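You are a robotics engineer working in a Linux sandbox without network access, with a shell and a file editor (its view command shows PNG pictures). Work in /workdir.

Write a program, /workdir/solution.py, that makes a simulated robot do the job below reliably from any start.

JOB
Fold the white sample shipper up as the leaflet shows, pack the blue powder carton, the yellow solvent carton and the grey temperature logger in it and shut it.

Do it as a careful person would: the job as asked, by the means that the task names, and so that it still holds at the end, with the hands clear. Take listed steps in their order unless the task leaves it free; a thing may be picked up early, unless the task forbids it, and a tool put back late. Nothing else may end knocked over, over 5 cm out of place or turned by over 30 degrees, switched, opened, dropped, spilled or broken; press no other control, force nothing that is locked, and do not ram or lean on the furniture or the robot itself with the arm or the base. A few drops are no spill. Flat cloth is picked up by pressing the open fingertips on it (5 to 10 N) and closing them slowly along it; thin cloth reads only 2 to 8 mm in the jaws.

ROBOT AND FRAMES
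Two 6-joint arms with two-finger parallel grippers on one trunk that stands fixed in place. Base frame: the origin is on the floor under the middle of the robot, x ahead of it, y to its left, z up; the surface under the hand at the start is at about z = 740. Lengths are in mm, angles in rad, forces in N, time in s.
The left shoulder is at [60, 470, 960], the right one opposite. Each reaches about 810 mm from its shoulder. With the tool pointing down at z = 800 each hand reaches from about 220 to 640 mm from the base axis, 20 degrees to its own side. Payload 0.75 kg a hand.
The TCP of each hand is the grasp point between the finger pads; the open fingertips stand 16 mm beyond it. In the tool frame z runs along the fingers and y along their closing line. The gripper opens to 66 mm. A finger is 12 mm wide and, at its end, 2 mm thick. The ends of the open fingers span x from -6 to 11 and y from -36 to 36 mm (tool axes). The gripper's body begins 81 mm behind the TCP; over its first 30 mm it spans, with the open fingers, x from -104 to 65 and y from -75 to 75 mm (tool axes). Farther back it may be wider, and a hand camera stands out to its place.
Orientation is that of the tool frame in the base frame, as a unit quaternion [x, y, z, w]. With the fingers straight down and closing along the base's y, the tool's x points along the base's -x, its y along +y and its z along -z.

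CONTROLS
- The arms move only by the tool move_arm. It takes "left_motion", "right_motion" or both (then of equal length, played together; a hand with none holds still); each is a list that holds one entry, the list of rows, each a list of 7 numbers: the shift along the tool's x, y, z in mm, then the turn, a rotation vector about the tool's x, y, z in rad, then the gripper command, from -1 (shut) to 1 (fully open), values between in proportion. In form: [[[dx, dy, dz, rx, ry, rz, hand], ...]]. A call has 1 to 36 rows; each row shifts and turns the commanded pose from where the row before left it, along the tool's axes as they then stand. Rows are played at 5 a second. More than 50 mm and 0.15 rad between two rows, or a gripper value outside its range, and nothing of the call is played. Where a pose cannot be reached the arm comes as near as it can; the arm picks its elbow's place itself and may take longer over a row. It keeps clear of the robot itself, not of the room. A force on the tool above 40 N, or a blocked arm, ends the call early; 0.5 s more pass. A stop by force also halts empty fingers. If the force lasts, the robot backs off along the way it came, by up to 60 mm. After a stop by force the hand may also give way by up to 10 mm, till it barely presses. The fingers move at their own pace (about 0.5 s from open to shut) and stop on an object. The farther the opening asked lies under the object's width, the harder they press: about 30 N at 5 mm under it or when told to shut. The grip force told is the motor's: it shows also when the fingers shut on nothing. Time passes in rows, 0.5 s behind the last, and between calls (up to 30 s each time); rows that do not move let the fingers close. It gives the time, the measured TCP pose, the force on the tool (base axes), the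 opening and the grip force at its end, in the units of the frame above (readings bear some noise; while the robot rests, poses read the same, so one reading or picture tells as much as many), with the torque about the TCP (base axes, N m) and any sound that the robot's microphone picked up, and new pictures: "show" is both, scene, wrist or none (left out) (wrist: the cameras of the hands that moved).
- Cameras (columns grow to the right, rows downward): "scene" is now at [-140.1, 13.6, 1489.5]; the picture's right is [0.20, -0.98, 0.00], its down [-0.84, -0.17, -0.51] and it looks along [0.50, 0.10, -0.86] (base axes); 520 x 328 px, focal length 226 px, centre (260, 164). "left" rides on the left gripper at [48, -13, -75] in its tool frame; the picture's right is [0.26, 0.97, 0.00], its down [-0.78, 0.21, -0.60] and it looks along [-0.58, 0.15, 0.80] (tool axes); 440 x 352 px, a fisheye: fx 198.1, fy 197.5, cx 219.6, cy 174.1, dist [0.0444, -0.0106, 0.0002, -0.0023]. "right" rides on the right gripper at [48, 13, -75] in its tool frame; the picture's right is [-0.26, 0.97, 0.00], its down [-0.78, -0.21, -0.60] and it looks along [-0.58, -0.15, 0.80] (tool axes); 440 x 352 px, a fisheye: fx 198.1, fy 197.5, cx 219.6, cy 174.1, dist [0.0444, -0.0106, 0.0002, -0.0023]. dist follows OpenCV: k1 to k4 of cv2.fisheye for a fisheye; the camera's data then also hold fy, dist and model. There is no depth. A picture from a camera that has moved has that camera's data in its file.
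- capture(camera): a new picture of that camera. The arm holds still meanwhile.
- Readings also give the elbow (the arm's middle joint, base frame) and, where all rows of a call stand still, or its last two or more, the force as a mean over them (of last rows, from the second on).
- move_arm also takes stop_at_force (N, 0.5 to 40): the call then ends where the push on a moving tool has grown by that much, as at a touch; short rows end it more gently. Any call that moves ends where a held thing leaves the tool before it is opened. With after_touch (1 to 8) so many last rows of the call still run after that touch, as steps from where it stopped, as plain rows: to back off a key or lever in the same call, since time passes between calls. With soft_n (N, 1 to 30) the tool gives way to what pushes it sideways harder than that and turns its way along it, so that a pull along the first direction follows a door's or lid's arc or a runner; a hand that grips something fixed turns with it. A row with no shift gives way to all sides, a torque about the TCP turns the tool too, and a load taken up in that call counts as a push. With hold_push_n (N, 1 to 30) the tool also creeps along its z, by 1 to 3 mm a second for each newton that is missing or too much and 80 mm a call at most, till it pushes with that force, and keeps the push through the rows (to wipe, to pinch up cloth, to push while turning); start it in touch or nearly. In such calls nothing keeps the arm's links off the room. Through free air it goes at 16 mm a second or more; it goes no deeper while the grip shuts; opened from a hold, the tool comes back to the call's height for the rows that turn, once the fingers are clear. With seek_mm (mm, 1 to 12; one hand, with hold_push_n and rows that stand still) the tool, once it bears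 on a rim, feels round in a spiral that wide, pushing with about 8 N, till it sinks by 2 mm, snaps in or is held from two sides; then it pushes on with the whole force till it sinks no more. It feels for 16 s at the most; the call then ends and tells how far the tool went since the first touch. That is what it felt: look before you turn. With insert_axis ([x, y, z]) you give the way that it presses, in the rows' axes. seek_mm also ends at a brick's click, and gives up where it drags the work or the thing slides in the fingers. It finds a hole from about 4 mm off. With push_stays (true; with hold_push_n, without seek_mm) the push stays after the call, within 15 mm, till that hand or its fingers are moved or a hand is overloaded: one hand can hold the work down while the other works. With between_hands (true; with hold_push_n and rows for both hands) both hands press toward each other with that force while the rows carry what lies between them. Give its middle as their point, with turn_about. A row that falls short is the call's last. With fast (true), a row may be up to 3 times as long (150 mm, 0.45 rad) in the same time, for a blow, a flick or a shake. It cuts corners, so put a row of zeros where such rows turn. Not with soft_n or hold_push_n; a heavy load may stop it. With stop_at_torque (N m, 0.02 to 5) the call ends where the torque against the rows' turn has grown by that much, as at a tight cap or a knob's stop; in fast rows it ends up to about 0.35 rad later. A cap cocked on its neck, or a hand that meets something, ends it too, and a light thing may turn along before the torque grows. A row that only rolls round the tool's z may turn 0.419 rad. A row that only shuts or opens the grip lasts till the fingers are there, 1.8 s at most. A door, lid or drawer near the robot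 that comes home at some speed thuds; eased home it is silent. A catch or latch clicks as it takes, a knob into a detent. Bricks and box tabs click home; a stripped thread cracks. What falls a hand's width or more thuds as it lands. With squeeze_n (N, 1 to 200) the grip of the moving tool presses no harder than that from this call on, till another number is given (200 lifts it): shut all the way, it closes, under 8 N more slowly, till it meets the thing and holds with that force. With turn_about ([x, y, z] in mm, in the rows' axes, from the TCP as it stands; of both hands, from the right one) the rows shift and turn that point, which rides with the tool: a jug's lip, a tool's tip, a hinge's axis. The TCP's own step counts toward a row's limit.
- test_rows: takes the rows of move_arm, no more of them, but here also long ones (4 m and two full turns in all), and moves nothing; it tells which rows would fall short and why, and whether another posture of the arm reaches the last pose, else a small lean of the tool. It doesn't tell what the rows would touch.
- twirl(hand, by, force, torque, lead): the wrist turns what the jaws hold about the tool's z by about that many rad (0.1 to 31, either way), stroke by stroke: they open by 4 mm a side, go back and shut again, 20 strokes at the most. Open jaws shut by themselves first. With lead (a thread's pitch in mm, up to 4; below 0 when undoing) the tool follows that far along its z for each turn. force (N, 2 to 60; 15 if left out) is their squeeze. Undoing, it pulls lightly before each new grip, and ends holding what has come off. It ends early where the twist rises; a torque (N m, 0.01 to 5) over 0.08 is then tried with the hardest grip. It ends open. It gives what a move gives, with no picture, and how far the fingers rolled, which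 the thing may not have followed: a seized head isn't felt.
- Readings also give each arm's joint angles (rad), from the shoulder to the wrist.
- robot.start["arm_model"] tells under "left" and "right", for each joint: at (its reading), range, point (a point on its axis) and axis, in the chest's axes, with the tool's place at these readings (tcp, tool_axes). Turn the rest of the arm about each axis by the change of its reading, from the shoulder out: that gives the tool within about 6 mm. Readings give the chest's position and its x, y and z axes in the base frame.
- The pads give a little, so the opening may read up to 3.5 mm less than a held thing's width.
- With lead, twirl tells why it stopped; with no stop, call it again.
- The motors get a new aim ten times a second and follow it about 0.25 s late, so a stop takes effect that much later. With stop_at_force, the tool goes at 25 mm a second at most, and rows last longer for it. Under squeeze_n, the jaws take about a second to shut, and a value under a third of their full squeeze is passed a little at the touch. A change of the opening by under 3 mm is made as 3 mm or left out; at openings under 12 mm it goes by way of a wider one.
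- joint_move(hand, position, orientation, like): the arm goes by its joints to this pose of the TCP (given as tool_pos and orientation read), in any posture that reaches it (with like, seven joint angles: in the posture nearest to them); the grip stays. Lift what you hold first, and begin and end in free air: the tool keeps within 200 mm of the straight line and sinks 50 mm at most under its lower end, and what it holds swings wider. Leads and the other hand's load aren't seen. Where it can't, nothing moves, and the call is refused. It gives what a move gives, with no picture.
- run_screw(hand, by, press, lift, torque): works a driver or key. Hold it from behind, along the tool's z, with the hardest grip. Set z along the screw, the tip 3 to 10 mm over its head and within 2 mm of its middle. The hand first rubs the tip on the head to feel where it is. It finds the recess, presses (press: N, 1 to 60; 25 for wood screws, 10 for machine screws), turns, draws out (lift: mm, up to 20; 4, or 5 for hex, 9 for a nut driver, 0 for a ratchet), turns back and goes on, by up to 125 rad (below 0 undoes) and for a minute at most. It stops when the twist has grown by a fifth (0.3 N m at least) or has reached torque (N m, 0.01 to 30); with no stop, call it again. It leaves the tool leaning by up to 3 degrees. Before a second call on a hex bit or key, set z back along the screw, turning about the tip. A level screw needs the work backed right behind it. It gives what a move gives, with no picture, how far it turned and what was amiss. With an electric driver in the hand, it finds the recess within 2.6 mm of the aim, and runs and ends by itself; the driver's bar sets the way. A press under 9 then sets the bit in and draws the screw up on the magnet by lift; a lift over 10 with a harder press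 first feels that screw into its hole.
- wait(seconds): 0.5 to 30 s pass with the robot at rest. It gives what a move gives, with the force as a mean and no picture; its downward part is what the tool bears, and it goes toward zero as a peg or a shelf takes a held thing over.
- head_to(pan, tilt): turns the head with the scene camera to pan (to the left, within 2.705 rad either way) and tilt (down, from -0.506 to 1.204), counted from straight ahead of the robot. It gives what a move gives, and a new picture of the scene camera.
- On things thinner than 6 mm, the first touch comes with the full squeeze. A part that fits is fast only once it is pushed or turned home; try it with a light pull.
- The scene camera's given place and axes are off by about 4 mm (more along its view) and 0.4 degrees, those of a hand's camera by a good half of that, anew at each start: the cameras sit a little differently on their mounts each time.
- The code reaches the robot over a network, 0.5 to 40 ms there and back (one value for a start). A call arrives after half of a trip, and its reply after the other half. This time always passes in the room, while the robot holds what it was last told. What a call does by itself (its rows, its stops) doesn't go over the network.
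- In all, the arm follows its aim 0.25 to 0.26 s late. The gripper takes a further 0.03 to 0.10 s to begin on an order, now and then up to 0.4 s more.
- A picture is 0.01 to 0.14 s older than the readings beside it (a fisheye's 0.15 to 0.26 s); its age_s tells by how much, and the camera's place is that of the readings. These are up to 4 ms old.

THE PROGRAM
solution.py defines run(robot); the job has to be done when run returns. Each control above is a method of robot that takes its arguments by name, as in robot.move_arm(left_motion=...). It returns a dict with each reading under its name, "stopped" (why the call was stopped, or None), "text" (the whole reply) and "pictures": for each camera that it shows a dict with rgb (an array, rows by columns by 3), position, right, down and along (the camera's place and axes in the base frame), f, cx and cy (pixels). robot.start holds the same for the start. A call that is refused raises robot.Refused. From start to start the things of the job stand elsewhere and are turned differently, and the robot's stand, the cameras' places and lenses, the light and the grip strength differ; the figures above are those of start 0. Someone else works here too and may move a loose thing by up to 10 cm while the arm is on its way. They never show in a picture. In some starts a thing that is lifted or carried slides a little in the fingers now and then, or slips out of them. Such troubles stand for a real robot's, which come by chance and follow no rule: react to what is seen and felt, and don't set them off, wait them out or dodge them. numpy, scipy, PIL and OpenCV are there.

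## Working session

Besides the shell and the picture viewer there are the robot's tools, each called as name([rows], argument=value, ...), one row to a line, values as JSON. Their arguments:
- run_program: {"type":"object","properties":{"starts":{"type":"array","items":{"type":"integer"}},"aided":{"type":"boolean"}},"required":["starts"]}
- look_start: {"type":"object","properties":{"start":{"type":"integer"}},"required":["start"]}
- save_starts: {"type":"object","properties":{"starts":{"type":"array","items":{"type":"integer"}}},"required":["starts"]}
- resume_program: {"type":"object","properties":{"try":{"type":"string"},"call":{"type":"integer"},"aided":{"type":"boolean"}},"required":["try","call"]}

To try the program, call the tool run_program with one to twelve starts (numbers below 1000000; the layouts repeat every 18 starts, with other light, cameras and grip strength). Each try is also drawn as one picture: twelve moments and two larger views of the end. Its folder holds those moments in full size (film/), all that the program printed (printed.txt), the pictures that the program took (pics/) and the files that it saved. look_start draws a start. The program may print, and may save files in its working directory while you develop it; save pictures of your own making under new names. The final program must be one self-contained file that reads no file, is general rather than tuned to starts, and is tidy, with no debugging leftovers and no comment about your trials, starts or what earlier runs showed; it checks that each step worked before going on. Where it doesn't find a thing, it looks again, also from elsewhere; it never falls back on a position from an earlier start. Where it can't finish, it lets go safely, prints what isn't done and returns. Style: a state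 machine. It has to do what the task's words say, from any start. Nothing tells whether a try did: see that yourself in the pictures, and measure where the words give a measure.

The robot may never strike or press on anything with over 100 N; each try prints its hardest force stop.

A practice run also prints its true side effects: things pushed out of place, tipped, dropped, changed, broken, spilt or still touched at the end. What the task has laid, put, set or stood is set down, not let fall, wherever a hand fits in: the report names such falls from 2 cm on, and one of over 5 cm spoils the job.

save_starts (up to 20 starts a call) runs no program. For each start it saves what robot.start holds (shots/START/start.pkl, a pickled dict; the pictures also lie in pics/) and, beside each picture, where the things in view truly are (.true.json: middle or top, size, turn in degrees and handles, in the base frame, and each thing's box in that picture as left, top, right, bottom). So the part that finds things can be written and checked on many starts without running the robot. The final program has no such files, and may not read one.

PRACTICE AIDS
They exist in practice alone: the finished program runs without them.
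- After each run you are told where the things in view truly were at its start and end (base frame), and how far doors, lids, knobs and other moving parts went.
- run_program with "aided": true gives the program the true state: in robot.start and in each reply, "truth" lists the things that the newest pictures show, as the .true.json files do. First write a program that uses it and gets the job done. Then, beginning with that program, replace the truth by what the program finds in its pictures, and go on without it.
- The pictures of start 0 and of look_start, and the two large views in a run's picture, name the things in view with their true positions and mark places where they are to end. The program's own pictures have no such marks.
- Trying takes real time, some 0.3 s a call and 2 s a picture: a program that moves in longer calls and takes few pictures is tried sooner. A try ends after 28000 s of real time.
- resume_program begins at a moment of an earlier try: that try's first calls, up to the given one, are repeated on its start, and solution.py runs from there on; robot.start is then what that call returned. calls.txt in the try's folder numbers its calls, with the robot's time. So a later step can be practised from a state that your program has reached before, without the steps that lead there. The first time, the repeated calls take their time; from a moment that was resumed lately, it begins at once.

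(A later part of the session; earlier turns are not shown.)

run_program(starts=[195,1005,213,231], aided=true)

```text
start 195: the program ran to its end; ended at 195 s after 60 calls; force stops 0; side effects: none; picture: runs/085_start195/film.png
truly, at the start (base frame, mm): white sample shipper middle [254.0, 307.0, 741.0], turned 24.0 degrees; blue powder carton middle [462.0, -83.0, 755.0], turned 167.0 degrees; white sample shipper inside top [253.0, 309.0, 743.0], turned 24.0 degrees; yellow solvent carton middle [442.0, 12.0, 755.0], turned -86.0 degrees; grey temperature logger middle [286.0, -24.0, 749.0], turned -121.0 degrees; white sample shipper right side middle [353.0, 352.0, 741.0], turned to 0.0 degrees (shut 90.0, open 0.0); white sample shipper right back ear middle [319.0, 425.0, 741.0], turned to 0.0 degrees (shut 90.0, open 0.0); white sample shipper right front ear middle [387.0, 276.0, 741.0], turned to -0.0 degrees (shut 90.0, open 0.0); white sample shipper back wall middle [221.0, 381.0, 741.0], turned to -0.0 degrees (shut 90.0, open 0.0); white sample shipper front wall middle [288.0, 233.0, 741.0], turned to -0.0 degrees (shut 90.0, open 0.0); white sample shipper wall top middle [298.0, 211.0, 741.0], turned to -0.0 degrees (shut 90.0, open 0.0); white sample shipper right lid wing middle [277.0, 492.0, 741.0], turned to 0.0 degrees (shut 90.0, open 0.0); white sample shipper inner wall middle [308.0, 189.0, 741.0], turned to -0.0 degrees (shut 90.0, open 0.0); white sample shipper lid middle [189.0, 449.0, 741.0], turned to -0.0 degrees (shut 90.0, open 0.0); white sample shipper left side middle [156.0, 262.0, 741.0], turned to 0.0 degrees (shut 90.0, open 0.0); white sample shipper left front ear middle [190.0, 187.0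, 741.0], turned to -0.0 degrees (shut 90.0, open 0.0)
truly, at the end (base frame, mm): white sample shipper middle [333.0, -4.0, 742.0], turned -56.0 degrees; blue powder carton middle [304.0, -252.0, 755.0], turned -180.0 degrees; white sample shipper inside top [335.0, -3.0, 743.0], turned -56.0 degrees; yellow solvent carton middle [456.0, -254.0, 755.0], turned 0.0 degrees; grey temperature logger middle [379.0, -252.0, 749.0], turned -180.0 degrees; white sample shipper left lid wing middle [409.0, 166.0, 742.0], turned to 0.6 degrees (shut 90.0, open 0.0); white sample shipper right front ear middle [326.0, -140.0, 742.0], turned to 0.1 degrees (shut 90.0, open 0.0); white sample shipper left back ear middle [338.0, 130.0, 742.0], turned to 0.4 degrees (shut 90.0, open 0.0); shipper leaflet middle [692.0, 375.0, 873.0], turned -84.0 degrees; white sample shipper left side middle [272.0, 85.0, 742.0], turned to 0.6 degrees (shut 90.0, open 0.0)
truly, parts that move: white sample shipper right side turns from 90 (shut) to 0 (open) degrees: 0 at the start, 0 to 0.3 on the way, 0.3 at the end; white sample shipper right back ear turns from 90 (shut) to 0 (open) degrees: 0 at the start, 0 to 0.3 on the way, 0.3 at the end; white sample shipper right front ear turns from 90 (shut) to 0 (open) degrees: -0 at the start, -0 to 0.1 on the way, 0.1 at the end; white sample shipper back wall turns from 90 (shut) to 0 (open) degrees: -0 at the start, -0 to 0.1 on the way, -0 at the end; white sample shipper front wall turns from 90 (shut) to 0 (open) degrees: -0 at the start, -0 to 0.1 on the way, 0 at the end; white sample shipper wall top turns from 90 (shut) to 0 (open) degrees: -0 at the start, -0 to -0 on the way, -0 at the end; white sample shipper right lid wing turns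 from 90 (shut) to 0 (open) degrees: 0 at the start, 0 to 0.4 on the way, 0.4 at the end; white sample shipper inner wall turns from 90 (shut) to 0 (open) degrees: -0 at the start, -0 to -0 on the way, 0 at the end
END t=195 real=139 at 333 -4 -56 err -0 6 1

start 1005: the program ran to its end; ended at 212 s after 70 calls; force stops 1, the hardest at 40 N; side effects: none; picture: runs/085_start1005/film.png
truly, at the start (base frame, mm): white sample shipper middle [254.0, 307.0, 741.0], turned 24.0 degrees; blue powder carton middle [462.0, -83.0, 755.0], turned 167.0 degrees; white sample shipper inside top [253.0, 308.0, 743.0], turned 24.0 degrees; yellow solvent carton middle [442.0, 12.0, 755.0], turned -86.0 degrees; grey temperature logger middle [286.0, -24.0, 749.0], turned -121.0 degrees; white sample shipper right side middle [353.0, 352.0, 741.0], turned to 0.0 degrees (shut 90.0, open 0.0); white sample shipper right front ear middle [387.0, 276.0, 741.0], turned to -0.0 degrees (shut 90.0, open 0.0); white sample shipper right back ear middle [319.0, 425.0, 741.0], turned to 0.0 degrees (shut 90.0, open 0.0); white sample shipper front wall middle [288.0, 233.0, 741.0], turned to -0.0 degrees (shut 90.0, open 0.0); white sample shipper back wall middle [221.0, 380.0, 741.0], turned to -0.0 degrees (shut 90.0, open 0.0); white sample shipper wall top middle [298.0, 211.0, 741.0], turned to -0.0 degrees (shut 90.0, open 0.0); white sample shipper inner wall middle [308.0, 189.0, 741.0], turned to -0.0 degrees (shut 90.0, open 0.0); white sample shipper right lid wing middle [277.0, 492.0, 741.0], turned to 0.0 degrees (shut 90.0, open 0.0); white sample shipper lid middle [189.0, 449.0, 741.0], turned to -0.0 degrees (shut 90.0, open 0.0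); white sample shipper left side middle [156.0, 262.0, 741.0], turned to 0.0 degrees (shut 90.0, open 0.0); white sample shipper left front ear middle [190.0, 187.0, 741.0], turned to -0.0 degrees (shut 90.0, open 0.0)
truly, at the end (base frame, mm): white sample shipper middle [354.0, -5.0, 742.0], turned -58.0 degrees; blue powder carton middle [305.0, -253.0, 755.0], turned 179.0 degrees; white sample shipper inside top [355.0, -4.0, 743.0], turned -58.0 degrees; yellow solvent carton middle [472.0, -255.0, 755.0], turned -1.0 degrees; grey temperature logger middle [382.0, -254.0, 749.0], turned 178.0 degrees; white sample shipper left lid wing middle [437.0, 162.0, 742.0], turned to 1.1 degrees (shut 90.0, open 0.0); white sample shipper right front ear middle [341.0, -140.0, 742.0], turned to 0.3 degrees (shut 90.0, open 0.0); white sample shipper left back ear middle [365.0, 129.0, 742.0], turned to 0.4 degrees (shut 90.0, open 0.0); shipper leaflet middle [692.0, 375.0, 873.0], turned -84.0 degrees; white sample shipper left side middle [297.0, 87.0, 742.0], turned to 0.5 degrees (shut 90.0, open 0.0)
truly, parts that move: white sample shipper right side turns from 90 (shut) to 0 (open) degrees: 0 at the start, 0 to 0.4 on the way, 0.4 at the end; white sample shipper right front ear turns from 90 (shut) to 0 (open) degrees: -0 at the start, -0 to 0.3 on the way, 0.3 at the end; white sample shipper right back ear turns from 90 (shut) to 0 (open) degrees: 0 at the start, 0 to 0.3 on the way, 0.3 at the end; white sample shipper front wall turns from 90 (shut) to 0 (open) degrees: -0 at the start, -0 to 0.2 on the way, 0 at the end; white sample shipper back wall turns from 90 (shut) to 0 (open) degrees: -0 at the start, -0.1 to 0.1 on the way, -0 at the end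; white sample shipper wall top turns from 90 (shut) to 0 (open) degrees: -0 at the start, -0 to -0 on the way, -0 at the end; white sample shipper inner wall turns from 90 (shut) to 0 (open) degrees: -0 at the start, -0 to -0 on the way, 0 at the end; white sample shipper right lid wing turns from 90 (shut) to 0 (open) degrees: 0 at the start, 0 to 0.5 on the way, 0.5 at the end
40 SETBACK [('place', 1870), ('slide', 1863), ('stroke', 1840), ('play', 1023)]
Setback while bringing the blank between the hands: a move ended early: stopped in row 3 (left hand): the force on the tool passed its limit at 40 N (the readings are from after the stop); the commanded pose is now the measured on
END t=212 real=152 at 354 -5 -58 err 1 6 1

start 213: the program ran to its end; ended at 210 s after 70 calls; force stops 1, the hardest at 40 N; side effects: none; picture: runs/085_start213/film.png
truly, at the start (base frame, mm): white sample shipper middle [254.0, 307.0, 741.0], turned 24.0 degrees; blue powder carton middle [462.0, -83.0, 755.0], turned 167.0 degrees; white sample shipper inside top [253.0, 309.0, 743.0], turned 24.0 degrees; yellow solvent carton middle [442.0, 12.0, 755.0], turned -86.0 degrees; grey temperature logger middle [286.0, -24.0, 749.0], turned -121.0 degrees; white sample shipper inner wall middle [308.0, 189.0, 741.0], turned to -0.0 degrees (shut 90.0, open 0.0); white sample shipper wall top middle [298.0, 211.0, 741.0], turned to -0.0 degrees (shut 90.0, open 0.0); white sample shipper left front ear middle [190.0, 187.0, 741.0], turned to -0.0 degrees (shut 90.0, open 0.0); white sample shipper front wall middle [288.0, 233.0, 741.0], turned to -0.0 degrees (shut 90.0, open 0.0); white sample shipper right back ear middle [319.0, 425.0, 741.0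], turned to 0.0 degrees (shut 90.0, open 0.0); white sample shipper right side middle [353.0, 352.0, 741.0], turned to 0.0 degrees (shut 90.0, open 0.0); white sample shipper right lid wing middle [277.0, 492.0, 741.0], turned to 0.0 degrees (shut 90.0, open 0.0); white sample shipper left side middle [156.0, 262.0, 741.0], turned to 0.0 degrees (shut 90.0, open 0.0); white sample shipper back wall middle [221.0, 381.0, 741.0], turned to -0.0 degrees (shut 90.0, open 0.0); white sample shipper right front ear middle [387.0, 276.0, 741.0], turned to -0.0 degrees (shut 90.0, open 0.0); white sample shipper lid middle [189.0, 449.0, 741.0], turned to -0.0 degrees (shut 90.0, open 0.0)
truly, at the end (base frame, mm): white sample shipper middle [336.0, -6.0, 742.0], turned -58.0 degrees; blue powder carton middle [304.0, -250.0, 755.0], turned 179.0 degrees; white sample shipper inside top [337.0, -5.0, 743.0], turned -58.0 degrees; yellow solvent carton middle [455.0, -256.0, 755.0], turned -2.0 degrees; grey temperature logger middle [378.0, -250.0, 749.0], turned 179.0 degrees; white sample shipper left lid wing middle [418.0, 162.0, 742.0], turned to 0.7 degrees (shut 90.0, open 0.0); white sample shipper right front ear middle [323.0, -141.0, 742.0], turned to 0.1 degrees (shut 90.0, open 0.0); white sample shipper left back ear middle [346.0, 128.0, 742.0], turned to 0.5 degrees (shut 90.0, open 0.0); shipper leaflet middle [692.0, 375.0, 873.0], turned -84.0 degrees; white sample shipper left side middle [278.0, 86.0, 742.0], turned to 0.4 degrees (shut 90.0, open 0.0)
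truly, parts that move: white sample shipper inner wall turns from 90 (shut) to 0 (open) degrees: -0 at the start, -0 to -0 on the way, 0 at the end; white sample shipper wall top turns from 90 (shut) to 0 (open) degrees: -0 at the start, -0 to -0 on the way, 0 at the end; white sample shipper left front ear turns from 90 (shut) to 0 (open) degrees: -0 at the start, -0 to 0.2 on the way, 0.2 at the end; white sample shipper front wall turns from 90 (shut) to 0 (open) degrees: -0 at the start, -0 to 0.1 on the way, 0.1 at the end; white sample shipper right back ear turns from 90 (shut) to 0 (open) degrees: 0 at the start, 0 to 0.3 on the way, 0.3 at the end; white sample shipper right side turns from 90 (shut) to 0 (open) degrees: 0 at the start, 0 to 0.4 on the way, 0.4 at the end; white sample shipper right lid wing turns from 90 (shut) to 0 (open) degrees: 0 at the start, 0 to 0.5 on the way, 0.5 at the end; white sample shipper left side turns from 90 (shut) to 0 (open) degrees: 0 at the start, 0 to 0.4 on the way, 0.4 at the end
40 SETBACK [('place', 1870), ('slide', 1863), ('stroke', 1840), ('play', 1023)]
Setback while bringing the blank between the hands: a move ended early: stopped in row 5 (left hand): the force on the tool passed its limit at 40 N (the readings are from after the stop); the commanded pose is now the measured on
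END t=210 real=153 at 336 -6 -58 err -1 6 1

start 231: the program ran to its end; ended at 196 s after 60 calls; force stops 0; side effects: none; picture: runs/085_start231/film.png
truly, at the start (base frame, mm): white sample shipper middle [254.0, 307.0, 741.0], turned 24.0 degrees; blue powder carton middle [462.0, -83.0, 755.0], turned 167.0 degrees; white sample shipper inside top [253.0, 308.0, 743.0], turned 24.0 degrees; yellow solvent carton middle [442.0, 12.0, 755.0], turned -86.0 degrees; grey temperature logger middle [286.0, -24.0, 749.0], turned -121.0 degrees; white sample shipper right side middle [353.0, 352.0, 741.0], turned to 0.0 degrees (shut 90.0, open 0.0); white sample shipper right back ear middle [319.0, 425.0, 741.0], turned to 0.0 degrees (shut 90.0, open 0.0); white sample shipper inner wall middle [308.0, 189.0, 741.0], turned to -0.0 degrees (shut 90.0, open 0.0); white sample shipper right front ear middle [387.0, 276.0, 741.0], turned to -0.0 degrees (shut 90.0, open 0.0); white sample shipper right lid wing middle [277.0, 492.0, 741.0], turned to 0.0 degrees (shut 90.0, open 0.0); white sample shipper left front ear middle [190.0, 187.0, 741.0], turned to -0.0 degrees (shut 90.0, open 0.0); white sample shipper wall top middle [298.0, 211.0, 741.0], turned to -0.0 degrees (shut 90.0, open 0.0); shipper leaflet middle [692.0, 375.0, 873.0], turned -84.0 degrees; white sample shipper front wall middle [288.0, 233.0, 741.0], turned to -0.0 degrees (shut 90.0, open 0.0); white sample shipper back wall middle [221.0, 380.0, 741.0], turned to -0.0 degrees (shut 90.0, open 0.0); white sample shipper lid middle [189.0, 449.0, 741.0], turned to -0.0 degrees (shut 90.0, open 0.0)
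truly, at the end (base frame, mm): white sample shipper middle [336.0, -6.0, 742.0], turned -57.0 degrees; blue powder carton middle [305.0, -254.0, 755.0], turned 180.0 degrees; white sample shipper inside top [337.0, -6.0, 743.0], turned -57.0 degrees; yellow solvent carton middle [456.0, -257.0, 755.0], turned -1.0 degrees; grey temperature logger middle [380.0, -256.0, 749.0], turned 180.0 degrees; white sample shipper left lid wing middle [417.0, 162.0, 742.0], turned to 0.8 degrees (shut 90.0, open 0.0); white sample shipper right front ear middle [325.0, -142.0, 742.0], turned to 0.3 degrees (shut 90.0, open 0.0); white sample shipper left back ear middle [345.0, 128.0, 742.0], turned to 0.5 degrees (shut 90.0, open 0.0); shipper leaflet middle [692.0, 375.0, 873.0], turned -84.0 degrees; white sample shipper left side middle [277.0, 85.0, 742.0], turned to 0.5 degrees (shut 90.0, open 0.0)
truly, parts that move: white sample shipper right side turns from 90 (shut) to 0 (open) degrees: 0 at the start, 0 to 0.3 on the way, 0.3 at the end; white sample shipper right back ear turns from 90 (shut) to 0 (open) degrees: 0 at the start, 0 to 0.3 on the way, 0.3 at the end; white sample shipper inner wall turns from 90 (shut) to 0 (open) degrees: -0 at the start, -0 to -0 on the way, 0 at the end; white sample shipper right front ear turns from 90 (shut) to 0 (open) degrees: -0 at the start, -0 to 0.3 on the way, 0.3 at the end; white sample shipper right lid wing turns from 90 (shut) to 0 (open) degrees: 0 at the start, 0 to 0.5 on the way, 0.5 at the end; white sample shipper left front ear turns from 90 (shut) to 0 (open) degrees: -0 at the start, -0 to 0.2 on the way, 0.2 at the end; white sample shipper wall top turns from 90 (shut) to 0 (open) degrees: -0 at the start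, -0 to -0 on the way, 0 at the end; white sample shipper front wall turns from 90 (shut) to 0 (open) degrees: -0 at the start, -0 to 0.2 on the way, 0.1 at the end
END t=196 real=140 at 336 -6 -57 err 0 6 1
```

```bash
cd /workdir && ls && wc -l fin/*.py && cat b.sh
```

```text
b.sh
calfit.py
clear.py
dry.py
dry2.py
e1.py
e10.py
e11.py
e12.py
e13.py
e14.py
e15.py
e1b.py
e2.py
e3.py
e4.py
e5.py
e6.py
e7.py
e8.py
e9.py
fast.py
fin
flatfit.py
fric.py
fric2.py
fric3.py
harness.py
lay.py
lg.sh
m.sh
mc.py
mk.sh
mo.py
mont.py
p1.py
p2.py
pics
plan.py
refine.py
runs
shots
solution.py
src
start0
t1.py
t2.py
t3.py
t4.py
t5.py
t6.py
t7.py
tmp
tune.py
tune2.py
tv.py
vis.py
   282 fin/a_geo.py
   435 fin/b_vis.py
   306 fin/c_arm.py
   229 fin/d_cell.py
   385 fin/e_ops.py
   567 fin/f_job.py
  2204 total
#!/bin/bash
# ./b.sh            -> final program ; ./b.sh "OPTS" -> practice build with harness
cd /workdir; : > solution.py
for f in fin/[a-f]_*.py; do [ -s solution.py ] && printf '\n\n' >> solution.py; cat $f >> solution.py; done
if [ -n "$1" ]; then printf '\n\nOPT = dict(%s)\n' "$1" >> solution.py; cat harness.py >> solution.py; fi
python3 -c "import ast;ast.parse(open('solution.py').read())" && wc -l solution.py
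```

```bash
cd /workdir && cat fin/e_ops.py
```

```text
# ---------------------------------------------------------------------------- handling card and items

SPRING_BACK = 0.6
SETTING_TIME = 8
RIM_Y, RIM_Z, WALL_GRIP_X = -55.6, 46.0, 22
FRONT_CHAIN = ('front wall', 'wall top', 'inner wall')


class SideWall:
    """Raises a side wall off the table, with the outer finger of an open hand on its far edge.

    The edge is too thin to get under, so the finger first grips it by friction and lifts it as far
    as it will go. That leaves a gap, and the next pass takes the wall all the way over.
    """

    LENGTH, WIDTH, SQUEEZE, CREASE_TORQUE, Y, UPRIGHT = 43.5, 46, 4, 100, 15, 87

    def __init__(self, cell, arm):
        self.cell, self.rig, self.arm = cell, cell.rig, arm
        self.panel, self.floor = arm.side + ' side', 0.0

    def finger(self, out, up, width=WIDTH, lean=8):
        """The pose with the outer fingertip so far out from the crease and above the table."""
        sign = self.arm.sign
        return self.cell.over((sign * (86.5 + out), self.Y, self.floor + up), -90, (sign * lean, 0), -sign * width / 2)

    def force(self, angle, inward, around):
        """A force along the wall toward its crease, and round the crease."""
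        out = self.arm.sign * level(self.cell.box['yaw'])
        return around * (UP * cos(angle) - out * sin(angle)) - inward * (out * cos(angle) + UP * sin(angle))

    def bite(self):
        """Set the finger on the table and close it against the edge."""
        edge, beside = self.LENGTH * cos(self.cell.box[self.panel]), -self.arm.sign * (self.WIDTH / 2 + 1)
        path = self.arm.path().grip(self.WIDTH).line(self.finger(edge + 7, 12)).line(self.finger(edge + 7, -1), 4)
        self.rig.play(path.press(-2 * UP, 2), squeeze_n=200)
        self.cell.feel(self.arm, 0, beside)
        self.floor = (self.rig.tool(self.arm) @ (TIP + [0, beside, 0]))[2] - TABLE
        path = self.arm.path().grip(0).line(self.finger(edge + 1, 0), 2, self.force(0, 2 * self.SQUEEZE, -2.5))
        self.rig.play(path.pause(2), squeeze_n=self.SQUEEZE)

    def lift(self):
        """Take the edge up by friction, and let it go."""
        path = self.arm.path().ease(UP, 3)
        for angle in (1, 3, 7, 13, 21, 30, 38, 45):
            around = self.CREASE_TORQUE / self.LENGTH * min(1, angle / 8) * max(0, 1 - angle / 40)
            path.line(self.finger(self.LENGTH * cos(angle), self.LENGTH * sin(angle)),
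                      force=self.force(0, 2 * self.SQUEEZE, around))
        self.rig.play(path.pause(8))
        self.rig.play(self.arm.path().grip(OPEN).press(NO_FORCE, 2), squeeze_n=200)

    def behind(self, angle, gap=0, overlap=10):
        """The pose with the outer finger behind the wall, reaching a little beyond its edge."""
        lean = np.interp(angle, (30, 75), (12, 25))
        slope = max(angle, 90 - lean)
        out = self.LENGTH * cos(angle) + CARD / 2 * sin(angle) - overlap * cos(slope) + gap
        up = self.LENGTH * sin(angle) + CARD / 2 * (1 - cos(angle)) - overlap * sin(slope)
        return self.finger(out, max(up, 1.5), self.opening(angle), lean)

    @staticmethod
    def opening(angle):
        return np.interp(angle, (50, 90), (40, 20))

    def push(self, angle):
        """The force that holds the wall at an angle; far over, its ears bear on the blank and add to it."""
        return self.CREASE_TORQUE / (self.LENGTH - 10) + np.interp(angle, (128, 147), (0, 4.5))

    def turn_over(self, top):
        """Push the wall far over till its crease has set, and follow it back."""
        start = self.cell.box[self.panel]
        path = self.arm.path().grip(self.opening(start)).line(self.behind(start, 12), 14)
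        path.line(self.behind(start), 4, self.force(0, 3, 0))
        for angle in steps_to(start, top, 7):
            path.grip(self.opening(angle))
            path.line(self.behind(angle), force=self.force(angle, 3 * max(0, 1 - angle / 65), self.push(angle)))
        self.rig.play(path, squeeze_n=200)
        self.rig.wait(SETTING_TIME)
        path, rest = self.arm.path(), SPRING_BACK * top
        for angle in steps_to(top, rest - 20, 14):
            push = np.interp(angle, (rest, top), (0, self.push(angle)))
            path.grip(self.opening(angle)).line(self.behind(angle), force=self.force(angle, 0, push))
        self.rig.play(path)

    def work(self):
        """Make passes until the wall stands."""
        cell, hover = self.cell, lambda: self.finger(self.LENGTH + 7, 55)
        cell.track(cell.look(cell.route(self.arm, hover(), self.WIDTH)))
        for attempt in range(7):
            if cell.box[self.panel] > self.UPRIGHT - attempt:
                return
            if cell.box[self.panel] < 14:
                self.bite()
                self.lift()
                angles = (0, 14, 28, 42)
            else:
                self.turn_over(152 if cell.box[self.panel] > 75 else 148)
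                cell.box.expect({f'{self.arm.side} {end} ear': -10 for end in ('front', 'back')}, 8)
                angles = (86, 60, 35, 15)
            views = cell.look(self.arm.path().grip(self.WIDTH).line(hover()))
            cell.track(views, [{self.panel: angle} for angle in angles])
        if cell.box[self.panel] < self.UPRIGHT - 12:
            raise Setback(f'the {self.panel} stays down')


class InnerWall:
    """Pushes the front wall up, rolls the inner wall over it and brings its tabs to their slots.

    One finger does the pushing, and the other comes down outside the front wall. If the panels
    are bent already, that outer finger holds the front wall up from the start.
    """

    INSIDE, THICKNESS, LOW = -50.7, 9.7, 11

    def __init__(self, cell, arm):
        self.cell, self.rig, self.arm = cell, cell.rig, arm

    def finger(self, y, z, width, lean=0):
        """The pose with the inner fingertip at a point of the box's cross section."""
        return self.cell.over((WALL_GRIP_X, y, z), 180, (0, -lean), width / 2)

    def pinching(self, z):
        """The pose with the fingers shut on the doubled wall."""
        return self.finger(self.INSIDE, z, self.THICKNESS)

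    def force(self, inward, up):
        return self.cell.box.pose.R @ [0, inward, up]

    @staticmethod
    def on_face(angle, reach):
        """The point of the inner wall at a reach from its crease, when it has turned so far from upright."""
        crease = np.interp(angle, (0, 90, 100), (-60, -58, -52.5))
        return crease + reach * sin(angle) - 1.5 * cos(angle), 44.4 + reach * cos(angle) + 1.5 * sin(angle)

    def roll_flat(self):
        """Get under the three flat panels, stand them upright, and turn the inner wall till it hangs in the tray."""
        def under(angle, width, lean):
            reach = np.interp(angle, (0, 40), (86, 79))
            return self.finger(-63 - reach * cos(angle), 1 + reach * sin(angle), width, lean)

        cell = self.cell
        cell.track(cell.look(cell.route(self.arm, self.finger(-180, 70, 0, 25), 0)))
        start = max(3, min(cell.box['front wall'], 50) - 14)
        path = self.arm.path().line(self.finger(-180, 25, 0, 25)).line(under(start, 0, 25), 10)
        for angle in steps_to(start, 88, 7):
            width, lean = np.interp(angle, (55, 88), (0, 46)), np.interp(angle, (35, 88), (25, 0))
            path.grip(width).line(under(angle, width, lean), force=1.5 * self.force(sin(angle), cos(angle)))
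        for angle in (*range(0, 90, 15), *range(90, 141, 10)):
            y, z = self.on_face(angle, 35 if angle <= 90 else 36)
            width = min(OPEN, y + np.interp(angle, (60, 90, 120, 140), (140, 88, 90, 74)))
            push = self.force(cos(angle), -sin(angle)) * (3 if angle <= 90 else 5)
            path.grip(width).line(self.finger(y, z, width), force=push)
        self.rig.play(path.grip(37).line(self.finger(-29, self.LOW + 2, 37), 3, self.force(-2, -4)).pause(2))

    def roll_bent(self):
        """Take the bent panels between the open fingers, stand the front wall upright and turn the inner wall in."""
        cell, fork = self.cell, lambda back, up=0: self.finger(-33 - back, 71 + up, 46, 58)
        cell.track(cell.look(cell.route(self.arm, fork(65, 30), 46)))
        path = self.arm.path().line(fork(60, -4)).line(fork(30, -7), 10).line(fork(12, -2), 6, self.force(4, 0))
        self.rig.play(path.line(fork(0), 4, self.force(6, 0)).pause(2))
        for angle in (*range(50, 121, 10), *range(125, 166, 5)):
            y, z = self.on_face(angle, np.interp(angle, (50, 90, 120, 165), (35, 27, 25, 33)))
            span = (y - np.interp(z, (20, 35), (-62, -57)), max(0, z - 32))
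            width, push = np.hypot(*span), self.force(np.interp(angle, (120, 165), (5, 3)) + 3 * cos(angle), -3)
            try:
                self.rig.play(self.arm.path().grip(width).line(self.finger(y, z, width, bearing(span)), force=push))
            except Slip:
                for arm in self.rig.arms:
                    self.rig.command(arm, arm.command)

    def straddle(self):
        """Lower the open fingers over the doubled wall."""
        cell, at = self.cell, lambda z: self.finger(RIM_Y + 18, z, 36)
        cell.track(cell.look(cell.route(self.arm, at(85), 36)))
        self.rig.play(self.arm.path().line(at(self.LOW + 3), 12))

    def excess(self):
        """How far the fingertips stand above the height at which they best shut the walls."""
        return (self.rig.tool(self.arm) @ TIP)[2] - TABLE - self.LOW

    def sink(self):
        """A fingertip lags as it rubs down the wall, so bring it to its height by the readings."""
        for _ in range(2):
            if self.excess() > 1.5:
                self.rig.play(self.arm.path().by(-self.excess() * UP, 2).pause(2))

    def squeeze(self):
        """Shut the fingers low on both walls; where they ride up, ease off and shut them again."""
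        for _ in range(3):
            self.sink()
            height = (self.arm.path().pose @ TIP)[2] - TABLE
            path = self.arm.path().grip(0).line(self.pinching(height), 2, self.arm.force * UP / 2)
            self.rig.play(path.pause(8), squeeze_n=200)
            if 6 < self.rig.opening(self.arm) < 10.3:
                return height
            self.rig.play(self.arm.path().grip(min(OPEN, self.rig.opening(self.arm) + 6), 3))
            if self.excess() < -4:
                break
        raise Setback('the inner wall is not folded against the front wall')

    def draw_down(self):
        """Slide the lightly shut fingers down the wall, which draws the tabs into the slots."""
        height = self.squeeze()
        path = self.arm.path().ease(-UP, 2).pause(2)
        for push in (8, 15, 21):
            path.line(self.pinching(np.interp(push, (0, 21), (height, 3.8))), 1, -push * UP).pause(3)
        self.rig.play(path, squeeze_n=8)
        self.rig.play(self.arm.path().press(NO_FORCE, 4))
        path = self.arm.path().grip(16, 2).line(self.finger(self.INSIDE + 3, self.LOW + 2, 16), 4)
        self.rig.play(path, squeeze_n=200)

    def seat(self):
        """Draw the inner wall down till the tabs click, twice at the most, and let go."""
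        self.draw_down()
        if not self.rig.clicks:
            self.draw_down()
        self.rig.play(self.arm.path().grip(OPEN, 3))


class Pinch:
    """A grip on a panel by its faces: where, which way the fingers point on the blank, and which is on top."""

    def __init__(self, cell, arm, panel, spot, way, flip, depth=0):
        self.cell, self.arm, self.panel, self.depth = cell, arm, panel, depth
        axes = np.array([np.cross(UP * flip, level(way)), UP * flip, level(way)]).T
        self.grip = tips_at((*spot, CARD / 2) + depth * level(way), axes)

    def pose(self, changes=None):
        return self.cell.box.frames(changes)[self.panel] @ self.grip

    def check(self):
        if not 0.8 < self.cell.rig.opening(self.arm) < 5:
            raise Setback(f'the {self.panel} is not between the fingers')

    def take(self, width, posture=None, carried=None):
        """Slide the open fingers over the panel and shut them.

        `posture` gives angles to which the fingers bring some hinges as they shut, and `carried` is
        how the box is held off the table.
        """
        cell, arm, moved = self.cell, self.arm, carried or Pose()
        astride = lambda back: moved @ Pose(self.pose().p, self.pose(posture).R) @ Pose((0, 0, -back))
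        route = cell.route(arm, astride(45 + self.depth), width)
        if carried:
            cell.rig.play(route)
        else:
            cell.track(cell.look(route))
        path = arm.path().line(astride(0), 12).grip(0).line(moved @ self.pose(posture), 4)
        cell.rig.play(path.pause(4), squeeze_n=200)
        cell.box.expect(posture or {}, 3)
        self.check()

    def release(self):
        """Open, draw back and look."""
        return self.cell.look(self.arm.path().grip(20, 3).back(45 + self.depth))

    def fold(self, top, posture):
        """Bend the panel far over till its crease has set, and let it go at its new rest."""
        cell, path = self.cell, self.arm.path()
        start, rest = cell.box[self.panel], SPRING_BACK * top
        path.line(self.pose(posture), 6)
        for angle in steps_to(start, top, 6):
            path.line(self.pose({**posture, self.panel: angle}))
        cell.rig.play(path)
        cell.rig.wait(SETTING_TIME)
        self.check()
        path = self.arm.path()
        for angle in steps_to(top, rest - 4, 6):
            path.line(self.pose({**posture, self.panel: angle}))
        cell.rig.play(path)
        cell.box.expect({self.panel: rest - 2}, 3)
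        cell.box.loosen(posture, 4)
        cell.track(self.release(), [{self.panel: angle} for angle in (rest - 2, rest - 30, start)])


class Carry:
    """Takes an item by its long faces and sets it down at the first of some goals that can be reached.

    The hand keeps one of `GAPS` from other things; with the last, the fingers may nudge a neighbour aside.
    """

    LEANS = (0, 15, -15, 30, -30, 40, -40, 50, -50)
    GAPS = (0.5, -3)

    def __init__(self, cell, arm, item, goals, height, gap):
        self.cell, self.arm, self.item, self.goals, self.height, self.gap = cell, arm, item, goals, height, gap
        self.obstacles, self.across = cell.obstacles(arm, item.name), ITEM_SIZES[item.name][1]
        self.width = self.grip = self.goal = None

    def grips(self):
        """The tool's poses on the item, the best first, each with the opening to come down with."""
        depth, widths = min(12, self.item.thickness - 12), (60, 46, self.across + 7)
        for lean, width, heading in itertools.product(self.LEANS, widths, (0, 180)):
            yield tips_at((-10 * sin(lean), 0, depth + 5 * abs(sin(lean))), pointing(heading, (lean, 0))), width

    def plan(self):
        """Choose the grip and the goal; tell whether there are any that do."""
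        for self.grip, self.width in self.grips():
            if self.possible(self.descent):
                for self.goal in self.goals:
                    if self.possible(lambda path: self.retreat(self.transfer(path))):
                        return True
        return False

    def hover(self):
        return self.item.pose @ self.grip @ Pose((0, 0, -60))

    def possible(self, plan):
        try:
            path = self.arm.path().swing(self.hover())
            del path.steps[:]
            return all(self.arm.clears_plate(q, width) and self.arm.clearance(q, width, self.obstacles) > self.gap
                       for q, width, _, _ in reversed(plan(path).steps))
        except Unreachable:
            return False

    def descent(self, path):
        return path.grip(self.width).line(self.hover()).line(self.item.pose @ self.grip, 14).pause(1)

    def transfer(self, path):
        above = lambda pose: Pose((*pose.p[:2], TABLE + self.height), pose.R) @ self.grip
        path.grip(self.across + 5).line(above(self.item.pose), 16).line(above(self.goal), 30)
        return path.line(self.goal @ self.grip, 12).pause(1)

    def retreat(self, path):
        return path.grip(self.across + 5, 3).back(60)

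    def gripped(self):
        return abs(self.cell.rig.opening(self.arm) + 1.5 - self.across) < 5

    def approach(self):
        """Bring the hand over the item and find it again from there; tell whether it can be carried."""
        cell, arm, item = self.cell, self.arm, self.item
        for _ in range(3):
            if not self.plan():
                break
            view, yaw = cell.look(cell.route(arm, self.hover(), self.width))[arm.side], item['yaw']
            if not cell.in_tray(item) and match_item(view, item, 21) < 0.35:
                raise Setback(f'the {item.name} is not where it was')
            item.state['yaw'] = yaw + wrap(item['yaw'] - yaw, 180)
            if self.possible(lambda path: self.retreat(self.transfer(self.descent(path)))):
                return True
        cell.withdraw()
        return False

    def run(self):
        """Carry the item; give the views from over its new place."""
        cell, rig, arm, item = self.cell, self.cell.rig, self.arm, self.item
        rig.play(self.descent(arm.path()).grip(0, 5), squeeze_n=200)
        if not self.gripped():
            raise Setback(f'the {item.name} is not between the fingers')
        path = self.transfer(arm.path())
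        path.steps = [(q, 0, force, lead) for q, _, force, lead in path.steps]
        try:
            rig.play(path)
        except Setback:
            if self.gripped():
                rig.set_down(arm)
            raise
        if not self.gripped():
            raise Setback(f'the {item.name} has slipped out')
        item.put(self.goal)
        return cell.look(self.retreat(arm.path()))


class Draw(Carry):
    """Slides an item along the table with the fingertips on its top, which reaches farther than a grip."""

    def grips(self):
        for beyond, lean, heading, way in itertools.product((12, -6), (0, 20, 35, 43, 50), (180, 0), range(0, 360, 15)):
            spot = (self.item.thickness + 4 * sin(lean)) * UP - beyond * sin(lean) * level(way)
            yield tips_at(spot, pointing(way + heading, lean * level(way))), 60

    def descent(self, path):
        return path.line(self.hover()).grip(0, 3).line(self.item.pose @ self.grip, 10).press(-7 * UP)

    def transfer(self, path):
        pull = 3 * unit(self.goal.p - self.item.pose.p) - 7 * UP
        return path.grip(0).press(pull, 1).line(self.goal @ self.grip, 10).pause(2)

    def retreat(self, path):
        return path.press(NO_FORCE, 2).by(40 * UP - 25 * path.pose.R[:, 2])

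    def run(self):
        self.cell.rig.play(self.retreat(self.transfer(self.descent(self.arm.path()))), squeeze_n=200)
        self.item.put(self.goal)
```

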